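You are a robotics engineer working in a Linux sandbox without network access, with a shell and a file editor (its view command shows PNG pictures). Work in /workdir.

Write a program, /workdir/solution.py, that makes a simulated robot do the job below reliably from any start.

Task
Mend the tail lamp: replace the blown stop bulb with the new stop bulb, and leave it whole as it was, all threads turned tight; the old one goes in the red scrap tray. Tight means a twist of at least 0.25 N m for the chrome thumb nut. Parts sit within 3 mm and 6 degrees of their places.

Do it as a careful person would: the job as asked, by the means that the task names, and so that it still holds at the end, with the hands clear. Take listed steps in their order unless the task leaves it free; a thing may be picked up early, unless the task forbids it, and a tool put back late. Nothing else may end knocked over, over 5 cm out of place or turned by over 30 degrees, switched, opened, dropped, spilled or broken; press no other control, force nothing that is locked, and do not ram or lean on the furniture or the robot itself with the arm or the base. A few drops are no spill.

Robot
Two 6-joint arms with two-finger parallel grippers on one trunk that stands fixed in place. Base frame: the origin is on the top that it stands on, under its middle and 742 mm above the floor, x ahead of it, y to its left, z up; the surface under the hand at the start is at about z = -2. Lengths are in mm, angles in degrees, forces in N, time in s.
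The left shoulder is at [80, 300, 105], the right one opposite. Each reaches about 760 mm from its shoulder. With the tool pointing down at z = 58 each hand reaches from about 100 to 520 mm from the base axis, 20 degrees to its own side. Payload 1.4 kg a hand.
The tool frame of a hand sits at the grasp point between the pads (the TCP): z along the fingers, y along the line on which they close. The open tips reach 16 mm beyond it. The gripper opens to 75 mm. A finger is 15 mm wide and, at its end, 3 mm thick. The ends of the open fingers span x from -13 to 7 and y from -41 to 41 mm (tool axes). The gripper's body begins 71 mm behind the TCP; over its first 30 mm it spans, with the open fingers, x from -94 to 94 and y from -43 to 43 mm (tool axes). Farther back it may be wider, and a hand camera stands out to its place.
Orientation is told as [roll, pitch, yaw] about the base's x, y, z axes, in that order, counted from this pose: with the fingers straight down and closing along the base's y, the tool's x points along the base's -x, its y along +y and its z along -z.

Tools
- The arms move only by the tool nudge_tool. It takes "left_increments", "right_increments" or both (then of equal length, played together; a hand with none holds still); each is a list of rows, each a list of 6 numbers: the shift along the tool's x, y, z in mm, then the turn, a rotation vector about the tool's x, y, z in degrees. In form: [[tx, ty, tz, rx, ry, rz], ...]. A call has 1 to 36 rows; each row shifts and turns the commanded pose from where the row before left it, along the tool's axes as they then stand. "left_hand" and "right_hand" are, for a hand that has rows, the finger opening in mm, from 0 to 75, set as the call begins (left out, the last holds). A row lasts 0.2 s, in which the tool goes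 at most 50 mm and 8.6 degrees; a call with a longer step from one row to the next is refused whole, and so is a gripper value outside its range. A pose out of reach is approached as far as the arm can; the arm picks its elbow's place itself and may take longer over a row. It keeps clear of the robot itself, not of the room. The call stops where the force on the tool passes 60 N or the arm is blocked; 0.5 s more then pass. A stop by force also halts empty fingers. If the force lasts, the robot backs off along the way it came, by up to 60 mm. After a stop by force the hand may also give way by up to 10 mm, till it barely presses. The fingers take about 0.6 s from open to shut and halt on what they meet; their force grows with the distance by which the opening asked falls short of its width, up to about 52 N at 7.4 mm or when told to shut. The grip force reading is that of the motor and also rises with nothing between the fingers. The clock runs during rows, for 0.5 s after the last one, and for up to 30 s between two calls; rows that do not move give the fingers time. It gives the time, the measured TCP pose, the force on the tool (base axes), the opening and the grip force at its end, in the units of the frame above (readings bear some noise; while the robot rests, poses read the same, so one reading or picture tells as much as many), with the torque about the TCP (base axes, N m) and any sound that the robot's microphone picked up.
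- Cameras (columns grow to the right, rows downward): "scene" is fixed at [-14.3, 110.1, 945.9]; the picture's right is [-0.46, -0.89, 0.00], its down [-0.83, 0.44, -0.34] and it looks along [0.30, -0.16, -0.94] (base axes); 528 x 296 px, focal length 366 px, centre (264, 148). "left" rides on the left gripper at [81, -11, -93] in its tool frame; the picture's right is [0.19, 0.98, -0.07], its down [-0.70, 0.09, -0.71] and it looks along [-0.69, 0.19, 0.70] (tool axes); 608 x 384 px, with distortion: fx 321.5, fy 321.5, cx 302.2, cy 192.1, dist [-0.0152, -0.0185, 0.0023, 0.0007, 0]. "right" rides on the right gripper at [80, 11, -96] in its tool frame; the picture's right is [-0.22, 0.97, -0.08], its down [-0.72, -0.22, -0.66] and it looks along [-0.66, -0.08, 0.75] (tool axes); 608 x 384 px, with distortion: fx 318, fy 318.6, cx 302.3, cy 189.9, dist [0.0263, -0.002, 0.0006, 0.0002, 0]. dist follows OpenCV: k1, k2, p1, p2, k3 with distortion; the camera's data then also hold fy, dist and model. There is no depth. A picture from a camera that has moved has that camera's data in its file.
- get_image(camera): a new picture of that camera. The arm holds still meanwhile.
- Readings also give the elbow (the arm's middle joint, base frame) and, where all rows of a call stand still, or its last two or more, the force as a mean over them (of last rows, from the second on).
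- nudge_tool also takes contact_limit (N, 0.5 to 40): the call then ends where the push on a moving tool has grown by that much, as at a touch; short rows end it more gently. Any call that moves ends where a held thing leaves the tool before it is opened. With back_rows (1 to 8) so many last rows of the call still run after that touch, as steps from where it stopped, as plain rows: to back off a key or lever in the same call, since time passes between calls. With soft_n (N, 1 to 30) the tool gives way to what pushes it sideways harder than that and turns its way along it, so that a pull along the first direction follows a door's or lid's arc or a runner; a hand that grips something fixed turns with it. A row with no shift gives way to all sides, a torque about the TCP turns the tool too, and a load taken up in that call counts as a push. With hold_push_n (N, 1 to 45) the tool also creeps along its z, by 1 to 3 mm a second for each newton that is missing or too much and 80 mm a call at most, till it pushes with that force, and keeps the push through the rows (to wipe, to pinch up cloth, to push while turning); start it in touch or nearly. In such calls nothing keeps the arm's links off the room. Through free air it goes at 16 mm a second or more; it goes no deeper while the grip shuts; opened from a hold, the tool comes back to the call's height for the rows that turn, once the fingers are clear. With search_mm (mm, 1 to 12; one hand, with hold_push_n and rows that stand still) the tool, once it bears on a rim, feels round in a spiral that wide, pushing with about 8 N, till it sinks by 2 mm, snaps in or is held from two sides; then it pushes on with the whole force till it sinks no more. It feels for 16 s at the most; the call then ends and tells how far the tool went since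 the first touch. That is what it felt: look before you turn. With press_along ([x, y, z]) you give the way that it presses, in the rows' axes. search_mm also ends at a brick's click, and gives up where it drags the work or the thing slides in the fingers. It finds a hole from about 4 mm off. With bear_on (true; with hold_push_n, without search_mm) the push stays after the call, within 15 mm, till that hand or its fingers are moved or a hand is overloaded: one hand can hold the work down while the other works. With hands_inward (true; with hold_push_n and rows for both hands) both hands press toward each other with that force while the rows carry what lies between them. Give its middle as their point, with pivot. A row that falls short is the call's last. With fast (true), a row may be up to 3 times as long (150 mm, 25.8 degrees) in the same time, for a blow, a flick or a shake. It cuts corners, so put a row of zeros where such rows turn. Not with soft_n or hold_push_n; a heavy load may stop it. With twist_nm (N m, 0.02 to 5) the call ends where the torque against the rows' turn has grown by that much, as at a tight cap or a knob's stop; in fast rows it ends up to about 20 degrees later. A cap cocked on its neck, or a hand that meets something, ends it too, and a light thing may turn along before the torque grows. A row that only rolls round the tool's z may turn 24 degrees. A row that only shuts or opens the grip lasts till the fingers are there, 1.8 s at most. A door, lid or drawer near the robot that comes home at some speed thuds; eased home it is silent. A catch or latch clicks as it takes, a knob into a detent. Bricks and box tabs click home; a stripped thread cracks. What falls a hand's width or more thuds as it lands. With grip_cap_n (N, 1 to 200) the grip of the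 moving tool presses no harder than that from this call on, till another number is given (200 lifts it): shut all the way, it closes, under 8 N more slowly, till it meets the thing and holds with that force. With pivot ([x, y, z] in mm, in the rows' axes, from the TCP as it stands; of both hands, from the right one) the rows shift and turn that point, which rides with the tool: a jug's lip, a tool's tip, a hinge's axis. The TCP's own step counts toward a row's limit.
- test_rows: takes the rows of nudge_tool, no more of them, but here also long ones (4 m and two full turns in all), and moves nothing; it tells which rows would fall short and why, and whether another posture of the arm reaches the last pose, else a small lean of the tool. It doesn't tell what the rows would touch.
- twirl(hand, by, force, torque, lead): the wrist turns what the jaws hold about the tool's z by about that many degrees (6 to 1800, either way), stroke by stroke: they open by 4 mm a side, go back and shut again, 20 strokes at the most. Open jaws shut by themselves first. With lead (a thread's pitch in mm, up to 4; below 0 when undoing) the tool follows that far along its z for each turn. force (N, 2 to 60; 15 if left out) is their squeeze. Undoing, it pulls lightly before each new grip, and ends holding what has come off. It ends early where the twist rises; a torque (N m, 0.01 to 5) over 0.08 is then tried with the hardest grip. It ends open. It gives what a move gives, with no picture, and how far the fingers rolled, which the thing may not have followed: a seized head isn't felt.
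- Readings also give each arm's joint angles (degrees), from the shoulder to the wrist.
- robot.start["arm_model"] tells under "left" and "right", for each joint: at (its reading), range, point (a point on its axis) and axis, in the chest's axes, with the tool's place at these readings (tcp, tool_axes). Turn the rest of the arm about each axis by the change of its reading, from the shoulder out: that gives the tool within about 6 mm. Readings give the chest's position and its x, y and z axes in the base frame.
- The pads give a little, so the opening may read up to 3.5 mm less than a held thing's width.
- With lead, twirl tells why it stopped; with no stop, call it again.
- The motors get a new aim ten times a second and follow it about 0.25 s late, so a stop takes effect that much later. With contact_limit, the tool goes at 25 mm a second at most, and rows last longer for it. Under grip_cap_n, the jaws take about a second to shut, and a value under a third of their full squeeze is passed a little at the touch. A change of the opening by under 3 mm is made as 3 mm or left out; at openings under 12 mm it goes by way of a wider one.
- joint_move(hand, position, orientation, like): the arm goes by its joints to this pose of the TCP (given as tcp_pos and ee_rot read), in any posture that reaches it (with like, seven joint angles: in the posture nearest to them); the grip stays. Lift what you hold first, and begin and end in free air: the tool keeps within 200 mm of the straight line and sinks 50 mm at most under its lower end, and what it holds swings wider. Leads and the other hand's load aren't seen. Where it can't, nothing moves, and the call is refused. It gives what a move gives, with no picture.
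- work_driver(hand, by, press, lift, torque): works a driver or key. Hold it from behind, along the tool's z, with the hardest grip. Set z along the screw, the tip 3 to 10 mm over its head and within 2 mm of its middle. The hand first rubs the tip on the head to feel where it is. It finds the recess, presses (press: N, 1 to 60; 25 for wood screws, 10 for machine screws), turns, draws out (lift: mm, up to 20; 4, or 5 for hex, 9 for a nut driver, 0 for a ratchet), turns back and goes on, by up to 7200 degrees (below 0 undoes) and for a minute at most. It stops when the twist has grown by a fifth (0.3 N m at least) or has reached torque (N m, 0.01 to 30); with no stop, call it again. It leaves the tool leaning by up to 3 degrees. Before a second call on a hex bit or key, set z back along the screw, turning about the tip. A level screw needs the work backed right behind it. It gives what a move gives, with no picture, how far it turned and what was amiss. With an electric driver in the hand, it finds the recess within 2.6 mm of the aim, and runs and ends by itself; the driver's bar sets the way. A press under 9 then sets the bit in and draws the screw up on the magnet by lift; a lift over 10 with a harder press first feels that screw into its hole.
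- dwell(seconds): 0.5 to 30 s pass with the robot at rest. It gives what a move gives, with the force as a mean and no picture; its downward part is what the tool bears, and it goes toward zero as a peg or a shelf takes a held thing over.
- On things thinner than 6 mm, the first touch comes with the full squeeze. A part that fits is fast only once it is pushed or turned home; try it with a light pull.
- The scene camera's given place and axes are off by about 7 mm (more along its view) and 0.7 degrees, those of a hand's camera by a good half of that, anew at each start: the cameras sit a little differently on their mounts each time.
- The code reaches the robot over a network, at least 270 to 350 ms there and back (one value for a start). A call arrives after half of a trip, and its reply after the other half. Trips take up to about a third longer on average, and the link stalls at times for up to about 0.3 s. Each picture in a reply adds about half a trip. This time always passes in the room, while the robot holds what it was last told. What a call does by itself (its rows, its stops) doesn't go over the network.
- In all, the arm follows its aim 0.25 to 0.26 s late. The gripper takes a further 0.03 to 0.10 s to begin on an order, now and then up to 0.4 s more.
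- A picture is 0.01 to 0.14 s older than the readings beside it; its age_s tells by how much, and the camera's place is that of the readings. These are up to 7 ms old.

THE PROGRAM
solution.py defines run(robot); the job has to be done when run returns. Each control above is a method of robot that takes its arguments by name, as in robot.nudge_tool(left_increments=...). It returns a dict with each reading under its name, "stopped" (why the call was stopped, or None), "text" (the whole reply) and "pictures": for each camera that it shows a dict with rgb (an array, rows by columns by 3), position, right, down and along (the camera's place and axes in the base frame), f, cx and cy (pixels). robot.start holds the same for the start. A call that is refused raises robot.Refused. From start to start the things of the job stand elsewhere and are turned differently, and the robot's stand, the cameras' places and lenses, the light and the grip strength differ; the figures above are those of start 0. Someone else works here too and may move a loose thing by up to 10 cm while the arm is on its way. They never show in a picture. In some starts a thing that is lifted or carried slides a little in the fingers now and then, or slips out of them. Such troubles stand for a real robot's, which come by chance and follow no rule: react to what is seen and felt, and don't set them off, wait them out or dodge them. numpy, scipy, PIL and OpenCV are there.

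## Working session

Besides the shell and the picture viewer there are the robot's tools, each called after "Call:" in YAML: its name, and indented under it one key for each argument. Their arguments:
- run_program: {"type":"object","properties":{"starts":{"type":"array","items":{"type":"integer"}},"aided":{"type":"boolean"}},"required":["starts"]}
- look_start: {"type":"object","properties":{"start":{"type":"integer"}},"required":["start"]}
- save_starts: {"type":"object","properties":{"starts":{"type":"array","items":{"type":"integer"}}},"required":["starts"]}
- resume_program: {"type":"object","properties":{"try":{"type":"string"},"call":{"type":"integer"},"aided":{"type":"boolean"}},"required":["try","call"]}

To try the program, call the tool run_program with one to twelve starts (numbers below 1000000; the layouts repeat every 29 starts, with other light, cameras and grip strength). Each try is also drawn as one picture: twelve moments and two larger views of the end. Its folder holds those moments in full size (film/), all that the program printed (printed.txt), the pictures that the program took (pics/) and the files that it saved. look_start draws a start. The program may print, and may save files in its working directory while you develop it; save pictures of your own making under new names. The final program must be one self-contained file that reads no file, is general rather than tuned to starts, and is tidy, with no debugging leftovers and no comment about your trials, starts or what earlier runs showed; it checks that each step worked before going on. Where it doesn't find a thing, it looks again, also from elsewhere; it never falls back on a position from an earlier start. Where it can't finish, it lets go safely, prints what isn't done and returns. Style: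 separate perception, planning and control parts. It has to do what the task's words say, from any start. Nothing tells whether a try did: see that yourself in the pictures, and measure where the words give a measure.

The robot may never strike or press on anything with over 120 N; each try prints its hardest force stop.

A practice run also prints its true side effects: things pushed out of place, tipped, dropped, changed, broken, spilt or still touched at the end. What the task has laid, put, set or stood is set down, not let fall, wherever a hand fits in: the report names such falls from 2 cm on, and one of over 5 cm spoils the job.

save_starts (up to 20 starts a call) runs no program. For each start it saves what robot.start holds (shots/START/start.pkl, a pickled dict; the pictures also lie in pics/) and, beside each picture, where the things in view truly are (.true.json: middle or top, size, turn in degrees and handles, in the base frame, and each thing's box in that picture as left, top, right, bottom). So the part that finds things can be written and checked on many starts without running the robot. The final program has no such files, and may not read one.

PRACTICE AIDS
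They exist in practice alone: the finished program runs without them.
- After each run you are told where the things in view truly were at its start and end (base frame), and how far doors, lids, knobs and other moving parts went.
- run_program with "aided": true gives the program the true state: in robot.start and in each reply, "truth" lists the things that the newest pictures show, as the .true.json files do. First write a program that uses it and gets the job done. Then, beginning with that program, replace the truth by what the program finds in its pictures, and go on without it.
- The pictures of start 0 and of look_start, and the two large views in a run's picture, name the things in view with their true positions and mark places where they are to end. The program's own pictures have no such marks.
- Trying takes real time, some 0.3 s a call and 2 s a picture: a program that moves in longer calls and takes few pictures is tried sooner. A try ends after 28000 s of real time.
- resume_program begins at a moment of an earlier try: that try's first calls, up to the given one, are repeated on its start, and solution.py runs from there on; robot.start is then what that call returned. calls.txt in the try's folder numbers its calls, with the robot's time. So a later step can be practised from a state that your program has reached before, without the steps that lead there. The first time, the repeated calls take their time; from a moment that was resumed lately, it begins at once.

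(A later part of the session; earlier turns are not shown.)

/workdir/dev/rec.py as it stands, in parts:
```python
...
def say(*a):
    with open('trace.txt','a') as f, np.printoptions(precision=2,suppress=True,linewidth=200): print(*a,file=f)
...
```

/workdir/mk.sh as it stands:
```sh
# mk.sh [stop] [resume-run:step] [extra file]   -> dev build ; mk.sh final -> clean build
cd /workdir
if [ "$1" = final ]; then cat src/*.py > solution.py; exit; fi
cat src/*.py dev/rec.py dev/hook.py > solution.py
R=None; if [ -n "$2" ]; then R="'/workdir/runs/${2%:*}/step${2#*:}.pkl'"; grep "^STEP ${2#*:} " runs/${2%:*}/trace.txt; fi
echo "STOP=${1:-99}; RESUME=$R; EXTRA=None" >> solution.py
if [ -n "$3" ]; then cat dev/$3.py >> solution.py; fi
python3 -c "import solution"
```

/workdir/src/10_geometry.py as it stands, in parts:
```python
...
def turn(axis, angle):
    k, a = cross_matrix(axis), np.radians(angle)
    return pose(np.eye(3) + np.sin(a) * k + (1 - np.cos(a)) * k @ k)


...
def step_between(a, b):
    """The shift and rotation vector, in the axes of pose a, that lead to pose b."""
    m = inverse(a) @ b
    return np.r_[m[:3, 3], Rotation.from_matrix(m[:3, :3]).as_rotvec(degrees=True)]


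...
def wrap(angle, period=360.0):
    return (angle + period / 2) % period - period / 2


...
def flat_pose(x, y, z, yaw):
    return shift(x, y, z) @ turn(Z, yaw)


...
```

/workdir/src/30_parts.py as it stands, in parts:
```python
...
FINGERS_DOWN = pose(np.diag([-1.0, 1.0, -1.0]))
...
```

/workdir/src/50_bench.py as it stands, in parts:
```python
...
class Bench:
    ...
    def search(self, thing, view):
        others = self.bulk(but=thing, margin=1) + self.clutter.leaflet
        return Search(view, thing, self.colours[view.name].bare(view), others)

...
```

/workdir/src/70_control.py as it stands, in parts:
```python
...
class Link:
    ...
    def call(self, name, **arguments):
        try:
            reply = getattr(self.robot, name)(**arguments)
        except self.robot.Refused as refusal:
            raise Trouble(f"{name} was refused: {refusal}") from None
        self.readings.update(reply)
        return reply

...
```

View /workdir/dev/m.png

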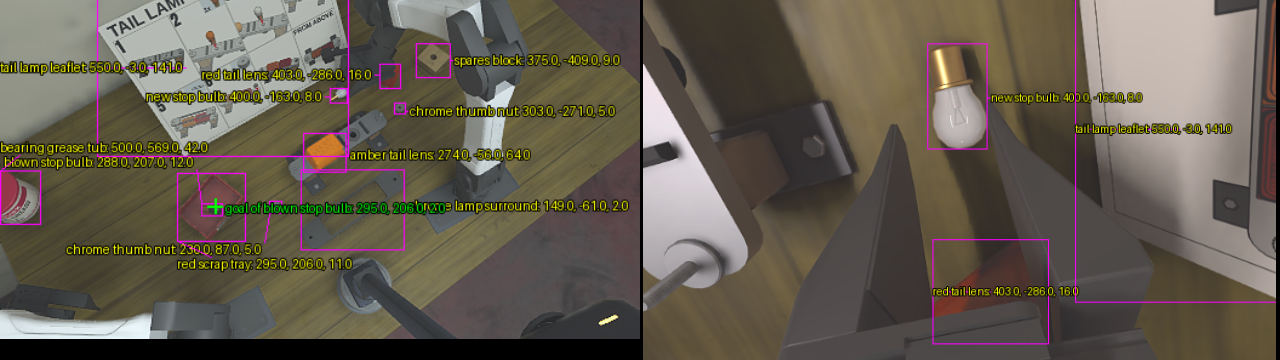

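```bash
cd /workdir && cat > dev/x4.py <<'E'
def EXTRA(j):
    import re
    for side,sg in (('left',1),):
        a=j.arms[side]; P0=a.read_pose
        for brg in (20,60):
          for z in (25,90,160):
            for rel,pitch in ((0,0),(0,25),(90,0),(180,0),(180,-30)):
                u=turn(Z,sg*brg)[:3,0]; yaw=wrap(sg*brg+180+rel*sg)
                T=lambda r:flat_pose(*(u*r)[:2],z,yaw)@turn(Y,pitch)@FINGERS_DOWN
                mid=flat_pose(300,150*sg,100,yaw/2)@FINGERS_DOWN
                ps=[P0,mid]+[T(r) for r in range(230,30,-6)]
                r=j.link.call('test_rows',**{side+'_increments':[step_between(x,y).round(3).tolist() for x,y in zip(ps,ps[1:])]})
                m=re.search(r'row (\d+): ([^;]*)',r['text']); n=int(m[1]) if m else None
                say('XX',brg,z,rel,pitch,None if n is None else 230-6*(n-2),m and m[2][-25:])
E
sh mk.sh 99 "" x4
```

```text
(no output)
```

Call:
run_program:
  starts: [1]
  aided: true

```text
start 1: the program ran to its end; ended at 12 s after 30 calls; force stops 0; side effects: none; picture: runs/019_start1/film.png
truly, at the start (base frame, mm): amber tail lens middle [207.0, 160.0, 67.0], turned -97.0 degrees; red tail lens middle [197.0, 80.0, 67.0], turned -97.0 degrees; chrome lamp surround middle [202.0, 120.0, 56.0], turned -97.0 degrees; new stop bulb middle [138.0, 142.0, 8.0], turned 124.0 degrees; chrome thumb nut middle [217.0, 236.0, 68.0], turned 50.0 degrees; chrome thumb nut middle [187.0, 4.0, 68.0], turned -97.0 degrees; red scrap tray inside top [247.0, 306.0, 2.0], turned 127.0 degrees; red scrap tray middle [247.0, 306.0, 11.0], turned 127.0 degrees; insulating tape roll middle [455.0, -453.0, 6.0], turned -87.0 degrees; primer aerosol middle [437.0, -555.0, 98.0], turned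 -100.0 degrees; tail lamp leaflet middle [466.0, 80.0, 129.0], turned -88.0 degrees; spares block middle [151.0, -220.0, 9.0], turned -98.0 degrees; bearing grease tub middle [612.0, 607.0, 37.0], turned -17.0 degrees
truly, at the end (base frame, mm): amber tail lens middle [207.0, 160.0, 67.0], turned -97.0 degrees; red tail lens middle [197.0, 80.0, 67.0], turned -97.0 degrees; chrome lamp surround middle [202.0, 120.0, 56.0], turned -97.0 degrees; new stop bulb middle [138.0, 142.0, 8.0], turned 124.0 degrees; chrome thumb nut middle [217.0, 236.0, 68.0], turned 50.0 degrees; chrome thumb nut middle [187.0, 4.0, 68.0], turned -97.0 degrees; red scrap tray inside top [247.0, 306.0, 2.0], turned 127.0 degrees; red scrap tray middle [247.0, 306.0, 11.0], turned 127.0 degrees; insulating tape roll middle [455.0, -453.0, 6.0], turned -87.0 degrees; primer aerosol middle [437.0, -555.0, 98.0], turned -100.0 degrees; tail lamp leaflet middle [466.0, 80.0, 129.0], turned -88.0 degrees; spares block middle [151.0, -220.0, 9.0], turned -98.0 degrees; bearing grease tub middle [612.0, 607.0, 37.0], turned -17.0 degrees
```

```bash
cd /workdir && wc -l src/* && grep XX runs/019_start1/trace.txt | cut -c1-200
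```

```text
   110 src/10_geometry.py
   280 src/20_shape.py
   308 src/30_parts.py
   156 src/40_calibration.py
   231 src/45_view.py
   115 src/50_bench.py
   230 src/60_planning.py
   211 src/70_control.py
   295 src/75_worker.py
   173 src/80_job.py
  2109 total
XX 20 25 0 0 122 uld meet the robot's body
XX 20 25 0 25 164 uld meet the robot's body
XX 20 25 90 0 98 uld meet the robot's body
XX 20 25 180 0 92 uld meet the robot's body
XX 20 25 180 -30 170 uld meet the robot's body
XX 20 90 0 0 92 uld meet the robot's body
XX 20 90 0 25 128 uld meet the robot's body
XX 20 90 90 0 68 uld meet the robot's body
XX 20 90 180 0 56 uld meet the robot's body
XX 20 90 180 -30 134 uld meet the robot's body
XX 20 160 0 0 68 uld meet the robot's body
XX 20 160 0 25 122 nd (1 is at the shoulder)
XX 20 160 90 0 38 uld meet the robot's body
XX 20 160 180 0 None None
XX 20 160 180 -30 158 nd (1 is at the shoulder)
XX 60 25 0 0 230 uld meet the robot's body
XX 60 25 0 25 230 uld meet the robot's body
XX 60 25 90 0 98 uld meet the robot's body
XX 60 25 180 0 230 uld meet the robot's body
XX 60 25 180 -30 230 nd (1 is at the shoulder)
XX 60 90 0 0 98 uld meet the robot's body
XX 60 90 0 25 140 uld meet the robot's body
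XX 60 90 90 0 74 uld meet the robot's body
XX 60 90 180 0 230 uld meet the robot's body
XX 60 90 180 -30 230 nd (1 is at the shoulder)
XX 60 160 0 0 230 nd (1 is at the shoulder)
XX 60 160 0 25 230 nd (1 is at the shoulder)
XX 60 160 90 0 230 nd (1 is at the shoulder)
XX 60 160 180 0 230 nd (1 is at the shoulder)
XX 60 160 180 -30 230 nd (1 is at the shoulder)
```

```bash
cd /workdir && cat src/60_planning.py
```

```text
# ======================================================================
# Planning
# ======================================================================

REST = np.array([-55.0, -15, 106, 86, 90, 0])

# How a part is to be taken: by which arm, from which of its alike poses, with which grasp, and where to.
Carry = namedtuple("Carry", "cost side start grasp goals")


class Trouble(Exception):
    """A step did not work, or no way to do it was found."""


class NoWay(Trouble):
    """A hand can't get to where it should."""


@functools.lru_cache(maxsize=None)
def hand_balls(side, opening):
    """Balls (x, y, z, radius) that cover a hand and its camera, in the tool's axes."""
    balls = [(x, y, z, 22) for x, y, z in lattice((-72, -44, -14), (-21, 21), (-93, -125))]
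    balls += [(-44, 0, -166, 36), (30, 0, -100, 14), (58, 0, -103, 15), (86, 17 if side == "right" else -17, -108, 16)]
    for z, back, thick in ((16, -4, 3), (2, -15, 5), (-13, -29, 7), (-35, -50, 16), (-56, -76, 24), (-72, -94, 24)):
        across = np.outer([1, -1], [opening / 2, opening / 2 + thick]).ravel()
        balls += [(*point, 0) for point in lattice(np.linspace(7, back, 2 + (7 - back) // 16), across, [z])]
    return np.array(balls)


class Stroke:
    """The arc through which one hand turns a nut, anticlockwise as yaws rise."""

    def __init__(self, nut, side, grasp, yaws):
        self.nut, self.side, self.grasp, self.yaws = nut, side, grasp, yaws

    def tool(self, yaw, height):
        return raised(self.nut.seat, height) @ turn(Z, yaw) @ self.grasp


class Planner:
    """Chooses postures, routes, grasps and places for one arm, while the other is at REST."""

    def __init__(self, bench):
        self.bench = bench

    def linkage(self, side):
        return self.bench.calibration.linkages[side]

    def gaps(self, side, q, opening, load=None, ignore=None):
        """How far each piece of the hand and of its load is from the nearest obstacle."""
        balls = hand_balls(side, round(opening))
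        if load:
            balls = np.vstack([balls, np.pad(apply(load.in_hand, load.cloud()), ((0, 0), (0, 1)))])
        points = apply(self.linkage(side).tool_pose(q), balls[:, :3])
        idle = self.linkage(SIDES[side == "right"])
        rods = self.linkage(side).rods(q)[:2] + self.bench.mast() + [(a, b, r + 20) for a, b, r in idle.rods(REST)]
        gaps = [points[:, 2] + 4, self.bench.clutter.distance(points) + 1]
        gaps += [distance_to_rod(points, *r) - 3 for r in rods]
        gaps += [thing.distance(points) for thing in self.bench.things(but=ignore)]
        return np.min(gaps, axis=0) - balls[:, 3]

    def effort(self, side, tools, opening, ignore=None, margin=0.0):
        """The cost of holding the tool at each of these poses; infinite if that can't be done."""
        postures = [self.linkage(side).joints_for(tool) for tool in tools]
        leeway = min(min(self.linkage(side).leeway(q), 98 - q[0], (q[2] - 24) / 3) for q in postures)
        if leeway < 2.5:
            return np.inf
        cost = 30 / leeway
        for q in postures:
            gaps = self.gaps(side, q, opening, ignore=ignore) - margin
            if gaps.min() < 0:
                return np.inf
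            cost += 1.5 * np.sqrt(np.sum(ramp(-gaps, -14, 0) ** 4))
        return cost

    def handling(self, side, part, tool):
        """The cost of coming straight down to a part and leaving straight up."""
        return self.effort(side, [tool, raised(tool, part.RISE)], part.opening, part)

    def lifted(self, side, q, height):
        """The posture with the fingers that much higher, pointing outward as far as the wrist needs."""
        linkage = self.linkage(side)
        tool = raised(linkage.tool_pose(q), height)
        across = unit(np.cross(tool[:3, 3] - linkage.foot[:3, 3], Z))
        postures = (linkage.joints_for(pose(turn(across, pitch)[:3, :3] @ tool[:3, :3], tool[:3, 3]))
                    for pitch in range(0, 50, 5))
        return next((p for p in postures if linkage.leeway(p) > 1), q)

    def route(self, side, start, goal, opening, load):
        """Postures to pass, the goal last."""
        def drawn_in(q, roll):
            return np.r_[q[0], 0, 80, 80, 90, roll]

        def cost(route):
            length, closest = 0, []
            for a, b in zip([start] + route, route):
                span = np.linalg.norm((b - a) * [6, 6, 5, 3, 2.5, 1.8])
                length += span + 30
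                closest += [self.gaps(side, q, opening, load).min() for q in np.linspace(a, b, 2 + int(span / 14))]
            closest = np.array(closest)
            if closest.min() < min(3, closest[0] - 1.5, closest[-1] - 1.5):
                return np.inf
            return length + 3 * np.sum((16 - closest).clip(0) ** 2)

        routes = [[goal]]
        for height in (30, 65, 110):
            up, over = self.lifted(side, start, height), self.lifted(side, goal, height)
            routes += [[up, goal], [over, goal], [up, over, goal]]
        up, over = self.lifted(side, start, 40), self.lifted(side, goal, 40)
        routes += [[up, drawn_in(start, start[5]), drawn_in(goal, goal[5]), over, goal],
                   [drawn_in(start, start[5]), drawn_in(goal, goal[5]), goal]]
        best, least = None, np.inf
        for route in routes:
            bound = np.linalg.norm(np.diff([start] + route, axis=0) * [6, 6, 5, 3, 2.5, 1.8], axis=1).sum()
            if bound + 30 * len(route) < least:
                best, least = min((best, least), (route, cost(route)), key=lambda choice: choice[1])
        if best is None:
            raise NoWay("the hand has no free way")
        return best

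    def viewpoint(self, side, point, thing, yaw=0):
        """The cost and the tool's pose for a clear look at a point, from about that side."""
        outward = heading(point - self.linkage(side).foot[:3, 3])
        others = self.bench.bulk(but=thing)
        ways = itertools.product(range(-105, 106, 35), (-12, 8, 22, 36, 50), (65, 100, 150))
        choices = sorted((abs(turned - yaw) / 15 + abs(pitch - 8) / 8 + back / 25, turned, pitch, back + thing.STANDOFF)
                         for turned, pitch, back in ways)
        best = np.inf, None
        for cost, turned, pitch, back in choices:
            if cost >= best[0]:
                break
            tool = flat_pose(*point, outward) @ turn(Y, -pitch) @ turn(Z, turned) @ FINGERS_DOWN
            tool = tool @ shift(0.5 * back - 5, 0, -back)
            eye = apply(tool, self.bench.calibration.mounts[side][:3, 3])
            cost += 30 * others.hides(point + ring(18, corners=8), eye).mean()
            cost += 2 * self.effort(side, [tool], 75, margin=12)
            if cost < best[0]:
                best = cost, tool
        return best

    def destination(self, side, part, grasp, goals, limit=np.inf):
        """The cost and the best of the goals, which are poses with costs, for a part held in that grasp."""
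        best = np.inf, None
        for goal, cost in sorted(goals, key=lambda choice: choice[1]):
            if cost >= min(best[0], limit):
                break
            cost += self.handling(side, part, goal @ grasp)
            if cost < best[0]:
                best = cost, goal
        return best

    def direct_carry(self, part, start, goals, seating, endings=None):
        """The best way to take a part at start to one of the goals in one go. endings keeps costs for reuse."""
        best, endings = Carry(np.inf, None, None, None, goals), {} if endings is None else endings
        grasps = sorted((g for g in part.grasps() if g[2] or not seating), key=lambda g: g[1])
        for (number, (grasp, own, _)), side in itertools.product(enumerate(grasps), SIDES):
            if own + endings.get((number, side), 0) >= best.cost:
                continue
            cost, place = self.destination(side, part, grasp, [(p, own) for p in part.alike(start)], best.cost)
            if cost < best.cost:
                if (number, side) not in endings:
                    endings[number, side] = self.destination(side, part, grasp, goals)[0]
                if cost + endings[number, side] < best.cost:
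                    best = Carry(cost + endings[number, side], side, place, grasp, goals)
        return best

    def carry(self, part, goals, seating):
        """As direct_carry; where that fails, the goals are places from which it will work."""
        carry = self.direct_carry(part, part.pose, goals, seating)
        if carry.side is None:
            carry = self.direct_carry(part, part.pose, self.stopovers(part, goals, seating), False)
        if carry.side is None:
            elsewhere = [spot for spot in self.spots(part, goals[0][0]) if distance(spot[0], part.pose) > 60]
            carry = self.direct_carry(part, part.pose, elsewhere, False)
        if carry.side is None:
            raise Trouble(f"the {part.name} can't be reached")
        return carry

    def stopovers(self, part, goals, seating):
        """Places on the bench from which the part can be taken to the goals."""
        endings = {}
        spots = [(spot, cost + self.direct_carry(part, spot, goals, seating, endings).cost)
                 for spot, cost in self.spots(part, goals[0][0], apart=70, count=14)]
        return [spot for spot in spots if spot[1] < np.inf]

    def spots(self, part, near, reserved=(), apart=25, count=30):
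        """Poses with costs in which the part can be put by on the bare bench, clear of the reserved points."""
        floor = self.bench.clutter.points[:, :, 0]
        room = [self.bench.clutter.room(floor) - 5]
        room += [thing.distance(floor + 3 * Z) - thing.ELBOW_ROOM for thing in self.bench.things(but=part)]
        room += [distance_to_rod(floor, *r) - 35 for r in self.bench.mast()[:1] + [self.linkage(s).rods(REST)[0] for s in SIDES]]
        room += [np.linalg.norm((floor - point)[..., :2], axis=2) - 10 for point in reserved]
        room = np.min(room, axis=0)
        middles = floor[(room > 20) & (floor[..., 0] > 95)]
        reach = np.min([np.linalg.norm((middles - self.linkage(s).foot[:3, 3])[:, :2], axis=1) for s in SIDES], axis=0)
        spots = []
        for yaw in range(0, 360, 15 if part.WAYS == 2 else 30):
            rest = turn(Z, heading(part.seat[:3, 0]) + yaw) @ part.lying()
            least = self.bench.clutter.look_up(room, middles[:, None] + apply(rest, part.cloud())).min(1)
            costs = (np.linalg.norm((middles - near[:3, 3])[:, :2], axis=1) / 40 + (40 - least).clip(0) ** 2 / 60
                     + (np.abs(reach - 290) - 80).clip(0) / 15 + np.where(least < 12, np.inf, 0))
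            for _ in range(count):
                if costs.min(initial=np.inf) == np.inf:
                    break
                middle = middles[costs.argmin()]
                spots.append((shift(*middle) @ rest, costs.min()))
                costs[np.linalg.norm(middles - middle, axis=1) < apart] = np.inf
        return spots

    @staticmethod
    def places_in(tray, part):
        """Poses with costs in which the part can be let go in the middle of the tray."""
        return [(flat_pose(*tray.pose[:2, 3], tray.FLOOR, yaw) @ shift(8) @ setting, cost)
                for setting, cost in part.settings() for yaw in range(0, 360, 20)]

    def stroke(self, nut):
        """The longest easy arc in which a hand can turn the nut."""
        best, least = None, np.inf
        for (grasp, own, _), side in itertools.product(nut.grasps(), SIDES):
            costs = np.tile([self.handling(side, nut, nut.seat @ turn(Z, yaw) @ grasp) for yaw in range(0, 360, 10)], 2)
            for first, count in itertools.product(range(36), range(3, 21)):
                cost = 3 * own + costs[first:first + count + 1].max() + 200 / count
                if cost < least:
                    yaws = np.linspace(first, first + count, 2 + int(count / 0.72)) * 10
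                    best, least = Stroke(nut, side, grasp, yaws), cost
        if best is None:
            raise Trouble(f"no hand can turn the {nut.name}")
        return best
```

```bash
cd /workdir && cat src/70_control.py
```

```text
# ======================================================================
# Control: the arms
# ======================================================================

class Link:
    """The calls to the robot, and its latest readings."""

    def __init__(self, robot):
        self.robot, self.readings = robot, dict(robot.start)

    def call(self, name, **arguments):
        try:
            reply = getattr(self.robot, name)(**arguments)
        except self.robot.Refused as refusal:
            raise Trouble(f"{name} was refused: {refusal}") from None
        self.readings.update(reply)
        return reply

    def picture(self, camera):
        return Picture(self.call("get_image", camera=camera)["pictures"][camera])


class Arm:
    """Moves one hand to true poses, through its calibrated linkage.

    aim holds the commanded joints. A joint sticks until its aim is BREAKAWAY ahead, and then jumps.
    """

    STILL = [0.0] * 6
    BREAKAWAY = np.array([0.2, 0.65, 0.4, 0.36, 0.32, 0.42])
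    SWING, SHOULDER, ELBOW, WRIST, _, ROLL = np.eye(6)

    def __init__(self, link, side):
        self.link, self.side = link, side
        self.nominal = self.linkage = Linkage(side)
        self.aim, self.play, self.load = self.joints, np.zeros(6), None

    def reading(self, name):
        return np.array(self.link.readings[f"{self.side}_{name}"], float)

    @property
    def read_pose(self):
        axes = Rotation.from_euler("xyz", self.reading("ee_rot"), degrees=True).as_matrix()
        return pose(axes, self.reading("tcp_pos")) @ FINGERS_DOWN

    @property
    def joints(self):
        return self.nominal.joints_for(self.read_pose)

    @property
    def pose(self):
        return self.pose_at(self.joints)

    @property
    def opening(self):
        return float(self.reading("gripper_width"))

    def pose_at(self, q):
        return self.linkage.tool_pose(q) @ from_step(self.play)

    def joints_for(self, tool):
        return self.linkage.joints_for(tool @ inverse(from_step(self.play)))

    # ------------------------------------------------------------------ in free air

    def nudge(self, rows, opening=None, bearing=False, **options):
        """Plays rows. bearing tells that the hand may be held back by what it touches."""
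        options[f"{self.side}_increments"] = [[round(float(v), 4) for v in row] for row in rows]
        if opening is not None:
            options[f"{self.side}_hand"] = float(np.clip(opening, 0, 75))
        reply = self.link.call("nudge_tool", **options)
        reply["cut short"] = bool(reply["stopped"]) or "out of reach" in reply["text"]
        lead = self.aim - self.joints
        if reply["cut short"] or not (bearing or np.abs(lead).max() > 5):
            self.aim = self.joints + lead.clip(-self.BREAKAWAY, self.BREAKAWAY)
        if self.load and self.opening < self.load.width / 2:
            raise Trouble(f"the {self.let_go().name} slipped out of the fingers")
        return reply

    def follow(self, path, stride=30.0, rest=0, **options):
        """Runs through the joint readings in path, at most stride mm a row."""
        rows, aims = [], [self.aim]
        for goal in path + path[-1:] * rest:
            for count in itertools.count(1):
                leg = np.linspace(aims[-1], goal, count + 1)
                poses = [self.nominal.tool_pose(q) for q in leg]
                steps = np.array([step_between(a, b) for a, b in zip(poses, poses[1:])])
                if (np.linalg.norm(steps.reshape(-1, 2, 3), axis=2) <= [stride, min(8.0, stride)]).all():
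                    break
            rows, aims = rows + list(steps), aims + list(leg[1:])
        for first in range(0, len(rows), 36):
            self.aim = aims[min(first + 36, len(rows))]
            reply = self.nudge(rows[first:first + 36], **options)
            if reply["cut short"]:
                break
        return reply

    def trace(self, poses, stride=10.0, **options):
        """Leads the tool through poses, each joint ahead by what its friction holds back."""
        path, last, lead = [], self.joints, (self.aim - self.joints).clip(-self.BREAKAWAY, self.BREAKAWAY)
        for tool in poses:
            q = self.joints_for(tool)
            lead = np.clip(lead + 3 * (q - last), -0.7 * self.BREAKAWAY, 0.7 * self.BREAKAWAY)
            path.append(q + lead)
            last = q
        return self.follow(path, stride, **options)

    def line(self, goal, stride=10.0, **options):
        """Moves the tool straight to a pose."""
        start = self.pose
        step = step_between(start, goal)
        count = 1 + int(max(np.linalg.norm(step[:3]) / min(12, 3 * stride), np.linalg.norm(step[3:]) / 7))
        return self.trace([start @ from_step(step * k / count) for k in range(1, count + 1)], stride, **options)

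    def creep(self, change, **options):
        """Turns some joints a little, through their friction; the others stay stuck."""
        way, lead = np.sign(change), self.aim - self.joints
        wanted = self.joints + change + way * np.maximum(way * lead, 0.55 * self.BREAKAWAY)
        self.follow([np.where(way, wanted, self.aim)], 2.5, rest=1, **options)

    def settle(self, goal, within=1.0, tries=4):
        """Brings the tool to rest within so many millimetres and degrees of a pose."""
        for _ in range(tries):
            if np.linalg.norm(step_between(self.pose, goal).reshape(2, 3), axis=1).max() < within:
                break
            error = self.joints_for(goal) - self.joints
            self.creep(error * (np.abs(error) > 0.3 * self.BREAKAWAY))

    def dip(self, goal, depth):
        """Lines the load up just above a pose, and dips it that far beyond with the shoulder alone."""
        part = self.load
        outward = turn(Z, -heading(goal[:3, 3] - self.linkage.foot[:3, 3]))

        def miss(q):
            """How far its tip has to go outward, sideways and up, and its ends round."""
            place = self.pose_at(q) @ part.in_hand
            twist = np.radians(wrap(heading(goal[:3, 0]) - heading(place[:3, 0])))
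            return np.r_[apply(outward, apply(goal, part.tip) - apply(place, part.tip)), twist * part.SPAN]

        def cure(q, error, chosen, outward_joint=self.WRIST):
            joints = np.array([outward_joint, self.SWING, self.SHOULDER, self.ROLL])[chosen]
            slopes = np.array([miss(q) - miss(q + 0.1 * joint) for joint in joints]).T * 10
            return np.linalg.solve(slopes[chosen], error[chosen]) @ joints

        for tries in range(16):
            q = self.joints
            gap, error = -miss(q)[2], miss(q + cure(q, miss(q), [2]))
            amiss = np.abs(error) > part.PRECISION * (1 + tries / 10)
            if not amiss.any():
                break
            error[2], amiss[2] = 3.5 - gap, True
            change = cure(q, 0.7 * error, amiss, self.WRIST if tries % 6 < 4 else self.ELBOW)
            self.creep(change * (1 - self.SHOULDER) if 2.2 < gap < 6 else change)
        self.creep(cure(self.joints, miss(self.joints) - depth, [2]), bearing=True)

    # ------------------------------------------------------------------ in touch

    def ease(self):
        """Takes back the push with which the hand bears on something."""
        self.follow([self.joints], 4)

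    def feel_round(self):
        """Slides the load round on what it rests on until it sinks in, then eases off."""
        down, idle = self.pose[:3, :3].T @ -Z, self.reading("force")[2]
        self.nudge([self.STILL] * 5, hold_push_n=6.0, search_mm=4.0, press_along=down.tolist())
        for _ in range(4):
            push = self.reading("force")[2] - idle
            if push < 3:
                break
            self.nudge([np.r_[-down * push / 3, 0, 0, 0]] * 3 + [self.STILL])
        self.aim = self.joints

    def bear_down(self, force):
        """Pushes straight down until a sound is heard or that force is reached, then eases off."""
        start, aim, depth = self.pose, self.aim, 0.0
        for _ in range(8):
            depth += np.clip(force - self.reading("force")[2], 4, 16)
            reply = self.trace([raised(start, -depth)], 4, bearing=True, rest=2)
            if reply["cut short"] or reply.get("heard") or self.reading("force")[2] > force:
                break
        self.follow([aim], 6, rest=1, bearing=True)

    def tug(self):
        """Pulls lightly upward. Tells whether what the fingers hold came along; if not, eases off."""
        start, aim = self.pose, self.aim
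        self.line(raised(start, 8), 4, bearing=True, rest=1)
        if self.pose[2, 3] > start[2, 3] + 4:
            return True
        self.follow([aim], 8, bearing=True)
        return False

    # ------------------------------------------------------------------ fingers

    def set_fingers(self, opening):
        self.nudge([self.STILL], opening)

    def grip(self, force):
        self.nudge([self.STILL] * 4, 0.0, bearing=True, grip_cap_n=float(force))
        return self.opening

    def take_up(self, part):
        """Notes that the part now goes with the hand, in the middle between its fingers."""
        in_hand = inverse(self.pose) @ part.pose
        self.load, part.in_hand, part.seated = part, shift(y=-in_hand[1, 3]) @ in_hand, False

    def let_go(self):
        part, self.load = self.load, None
        part.pose, part.in_hand = self.pose @ part.in_hand, None
        return part
```

```bash
cd /workdir && cat src/75_worker.py
```

```text
# ======================================================================
# Control: looking for things, taking them and putting them in their places
# ======================================================================

class Worker:
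    def __init__(self, robot):
        self.link = Link(robot)
        self.arms = {side: Arm(self.link, side) for side in SIDES}
        self.mounts = {side: camera_mount(Picture(robot.start["pictures"][side]), arm.read_pose, arm.opening)
                       for side, arm in self.arms.items()}
        self.bench, self.planner, self.busy, self.views = None, None, None, []

    # ------------------------------------------------------------------ moving

    def joints(self):
        return {side: arm.joints for side, arm in self.arms.items()}

    def travel(self, arm, goal, opening=None):
        widest = max(arm.opening, opening or 0)
        for posture in self.planner.route(arm.side, arm.joints, goal, widest, arm.load):
            arm.follow([posture], 22 if arm.load else 30, rest=1, opening=opening)
            if np.abs(arm.joints - posture).max() > 5:
                arm.ease()
                raise NoWay(f"the {arm.side} arm was held up")

    def engage(self, arm):
        """Makes this the working arm, and sends the other to rest."""
        if self.busy not in (None, arm):
            self.travel(self.busy, REST)
        self.busy = arm

    def go(self, arm, tool, opening=None):
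        self.engage(arm)
        arm.play = np.zeros(6)
        self.travel(arm, arm.joints_for(tool).clip(Linkage.LOW, Linkage.HIGH), opening)

    # ------------------------------------------------------------------ looking

    def snap(self, arm):
        return arm.side, self.link.picture(arm.side), self.joints(), arm.opening, arm.load

    def adopt_calibration(self):
        for side, arm in self.arms.items():
            arm.linkage = self.bench.calibration.linkages[side]

    def look(self, arm):
        """Takes a picture, and from it where the hand is and how its load lies."""
        shot = self.snap(arm)
        view = self.bench.hand_view(*shot)
        arm.play = self.bench.sight(view)
        self.adopt_calibration()
        view.shows_load = bool(arm.load) and self.bench.follow_load(arm.load, view, arm.opening)
        return view

    def look_at(self, point, thing, sides=SIDES, yaw=0):
        """A close view of a point, or None if no camera gets there."""
        arms = [arm for arm in self.arms.values() if arm.load] or [self.arms[side] for side in sides]
        choices = [(arm, *self.planner.viewpoint(arm.side, point, thing, yaw)) for arm in arms]
        for arm, _, tool in sorted(choices, key=lambda choice: choice[1] + 4 * (choice[0] is not self.busy)):
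            if tool is not None:
                with contextlib.suppress(NoWay):
                    self.go(arm, tool, None if arm.load else 75)
                    return self.look(arm)
        return None

    def sweep(self):
        """Pictures from both hands, drawn in and swung over the bench; they end at rest."""
        shots = []
        for arm in self.arms.values():
            for swing in (80, 35, -10, REST[0]):
                arm.follow([np.r_[swing, REST[1:]]], rest=1, opening=0)
                shots.append(self.snap(arm))
        return shots

    def survey(self):
        """Finds the lamp, calibrates both arms by it and maps the bench."""
        for arm in self.arms.values():
            arm.follow([np.r_[arm.joints[0], REST[1:]]], opening=0)
        shots, scene = self.sweep(), self.link.picture("scene")
        pictures = [("scene", scene)] + [shot[:2] for shot in shots]
        places = (find_lamp(View(name, picture, picture.stated)) for name, picture in pictures)
        place = next((place for place in places if place is not None), None)
        if place is None:
            raise Trouble("the lamp is not to be seen")
        bench = self.bench = Bench(self.mounts, place)
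        self.planner = Planner(bench)
        views = [bench.hand_view(*shot) for shot in shots]
        bench.calibrate(views)
        self.adopt_calibration()
        self.views = views + [bench.scene_view(scene, self.joints())]
        bench.learn_colours(self.views)
        bench.map_clutter(self.views)
        for side, nut in zip(SIDES, bench.lamp.nuts):
            for yaw in (-70, 0, 70):
                point = apply(bench.lamp.housing.pose, [0.6 * nut.x, 0, 88])
                self.views += filter(None, [self.look_at(point, bench.lamp.housing, [side], yaw)])
        for view in self.views:
            if view.name in SIDES:
                bench.place_camera(view)

    def places_to_look(self, thing):
        """Where it was, where something like it shows, and last what the lamp and the distance hide."""
        if thing.pose is not None:
            last = thing.pose[:3, 3] * (X + Y)
            yield from [last] + list(last + ring(75, corners=4))
            self.engage(None)
            self.views = [self.bench.hand_view(*shot) for shot in self.sweep()]
            self.views.append(self.bench.scene_view(self.link.picture("scene"), self.joints()))
        leads = self.bench.leads(thing, self.views)
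        yield from leads[:2]
        yield from apply(self.bench.lamp.housing.pose, lattice([-90, 0, 90], [70], [0]))
        yield from leads[2:6]
        yield from apply(self.bench.lamp.housing.pose, [[0, -70, 0], [-170, 0, 0], [170, 0, 0]])
        yield from lattice([400, 250, 120], range(-525, 526, 150), [0])

    def find(self, thing):
        """Sees from close by where a loose thing lies."""
        for point in self.places_to_look(thing):
            for _ in range(3):
                view = self.look_at(point * (X + Y) + 12 * Z, thing)
                place = self.bench.search(thing, view).find(point, 200) if view else None
                if place is None:
                    break
                if distance(place, shift(*point)) < 45:
                    thing.pose = place
                    return view
                point = place[:3, 3]
        raise Trouble(f"the {thing.name} is not to be found")

    def check_seat(self, part, lowest, highest):
        """Sees that a part lies square over its seat between these heights, if need be from other sides too."""
        middle = (lowest + highest) / 2
        part.pose, part.seated = raised(part.seat, middle), False
        for yaw in (None, 0, 70):
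            view = self.look(self.busy) if yaw is None else self.look_at(part.pose[:3, 3], part, yaw=yaw)
            height = self.bench.height_in_seat(part, view, middle) if view else None
            if height is not None and lowest - 2.3 < height < highest + 2.3:
                part.pose, part.seated = raised(part.seat, np.clip(height, lowest, highest)), True
                return
        raise Trouble(f"the {part.name} does not sit right")

    # ------------------------------------------------------------------ taking and putting

    def descend(self, arm, tool, rise):
        """Brings the open fingers straight down to a pose, unless they meet something."""
        arm.settle(raised(tool, rise), 1.5, 3)
        for _ in range(2):
            arm.line(tool, 6, contact_limit=10)
            if arm.pose[2, 3] < tool[2, 3] + 6:
                return
        arm.line(raised(tool, rise))
        raise Trouble("something is in the fingers' way")

    def clasp(self, arm, part, force=None):
        """Shuts the fingers and checks that the part is between them."""
        if abs(arm.grip(force or part.SQUEEZE) + 2 - part.width) > 4:
            arm.set_fingers(part.opening)
            arm.line(raised(arm.pose, part.RISE))
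            raise Trouble(f"the fingers missed the {part.name}")

    def pick(self, part, carry, force=None):
        arm, part.pose = self.arms[carry.side], carry.start
        self.go(arm, raised(part.pose @ carry.grasp, part.RISE), part.opening)
        view = self.look(arm)
        if not part.seated:
            place = self.bench.search(part, view).confirm(part.pose)
            if place is None:
                raise Trouble(f"the {part.name} is no longer where it was")
            part.pose = place
        tool = part.pose @ carry.grasp
        self.descend(arm, tool, part.RISE)
        arm.settle(tool)
        self.clasp(arm, part, force)
        arm.take_up(part)
        return arm

    def lift(self, arm):
        """Draws the load straight up, pulling harder while it sticks."""
        start, part = arm.pose, arm.load
        for height in (0.5 * part.RISE, part.RISE, part.RISE + 12, part.RISE + 24):
            arm.trace([raised(start, height)], 4, bearing=True, rest=1)
            if arm.pose[2, 3] - start[2, 3] > height - 6:
                arm.line(raised(start, part.RISE), 6)
                return
        arm.ease()
        self.release(arm)
        raise Trouble(f"the {part.name} does not come loose")

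    def release(self, arm):
        part = arm.let_go()
        arm.set_fingers(part.opening)
        arm.line(raised(arm.pose, part.RISE), 8, rest=1)

    def lower(self, arm, goal):
        """Sets the load down by feel."""
        tool = goal @ inverse(arm.load.in_hand)
        arm.line(raised(tool, 10))
        arm.settle(raised(tool, 10), 2, 2)
        for _ in range(3):
            arm.line(raised(tool, -10), 2, contact_limit=4)
            if arm.pose[2, 3] < tool[2, 3] + 3:
                break

    def hover(self, arm, goals):
        """Takes the load over the best of the goals; returns that goal and a view from there."""
        part = arm.load
        for _ in range(8):
            _, goal = self.planner.destination(arm.side, part, inverse(part.in_hand), goals)
            if goal is None:
                break
            with contextlib.suppress(NoWay):
                self.go(arm, raised(goal, part.RISE) @ inverse(part.in_hand))
                return goal, self.look(arm)
            goals = [choice for choice in goals if np.linalg.norm(step_between(choice[0], goal)) > 28]
        raise Trouble(f"the {part.name} can't be brought to its place as it is held")

    def put_by(self, arm, spots):
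        """Sets the load down on one of the spots that is bare, and sees that it lies there."""
        part = arm.load
        for _ in range(4):
            goal, view = self.hover(arm, spots)
            footprint = apply(goal, part.cloud())[:, None] * (X + Y) + ring(8, corners=4)
            if self.bench.is_bare(view, footprint.reshape(-1, 3)):
                break
            self.bench.clutter.add(goal[:3, 3], 20, 15)
            spots = [spot for spot in spots if distance(spot[0], goal) > 60]
        else:
            raise Trouble(f"there is no room for the {part.name}")
        self.lower(arm, goal)
        self.release(arm)
        place = self.bench.search(part, self.look(arm)).confirm(goal)
        if place is None:
            self.find(part)
        else:
            part.pose = place

    def fetch(self, part, goals, seating=False):
        """Takes a part so that it can be brought to one of the goals, laying it anew first if need be."""
        if not part.seated:
            self.find(part)
        for _ in range(4):
            carry = self.planner.carry(part, goals, seating)
            arm = self.pick(part, carry)
            self.lift(arm)
            self.look(arm)
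            if carry.goals is goals:
                return arm
            self.put_by(arm, carry.goals)
        raise Trouble(f"the {part.name} can't be brought to its place")

    def try_seat(self, arm, way_round, aside):
        """Lowers the load into its seat, aiming that far aside; tells whether it went in."""
        part = arm.load
        entry, landing = part.ENTRY * part.size, part.LANDING * part.size

        def goal(above):
            return shift(*aside) @ raised(part.seat @ way_round, above)

        def height():
            return (arm.pose @ part.in_hand - part.seat)[2, 3]

        arm.line(goal(entry + 4.5) @ inverse(part.in_hand), 4, rest=1)
        if not self.look(arm).shows_load:
            raise Trouble(f"the {part.name} does not show in the fingers")
        arm.settle(goal(entry + 4) @ inverse(part.in_hand), 1.5)
        arm.dip(goal(entry), 6)
        if height() > entry - 2.5 and arm.pose[2, 2] < -0.85 and part.SLIDES:
            arm.ease()
            arm.feel_round()
        if height() < entry - 2.5:
            place = arm.pose @ part.in_hand
            below = flat_pose(*place[:2, 3], part.seat[2, 3] + landing - 5, heading(place[:3, 0]))
            arm.line(below @ inverse(part.in_hand), 1.5, bearing=True, rest=2)
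            if height() > landing + 2.2:
                twists = [below @ turn(Z, angle) @ inverse(part.in_hand) for angle in (2.5, -2.5, 0)]
                arm.trace(twists, 0.4, bearing=True, rest=2)
        arm.ease()
        return height() < landing + 2.2

    def seat(self, part):
        """Fetches a part, lowers it into its seat and sees that it lies there."""
        goals = [(place, 0.0) for place in part.alike(part.seat)]
        arm = self.fetch(part, goals, seating=True)
        goal, _ = self.hover(arm, goals)
        way_round = pose((inverse(part.seat) @ goal)[:3, :3])
        clear = raised(part.seat @ way_round, part.RISE)
        arm.settle(clear @ inverse(part.in_hand))
        asides = np.vstack([np.zeros((2, 3)), ring(4 * part.PRECISION, corners=5)])
        if not any(self.try_seat(arm, way_round, aside) for aside in asides):
            arm.line(clear @ inverse(part.in_hand), 4)
            raise Trouble(f"the {part.name} does not go into its seat")
        self.release(arm)
        self.check_seat(part, 0.5 * part.LANDING, part.LANDING)
```

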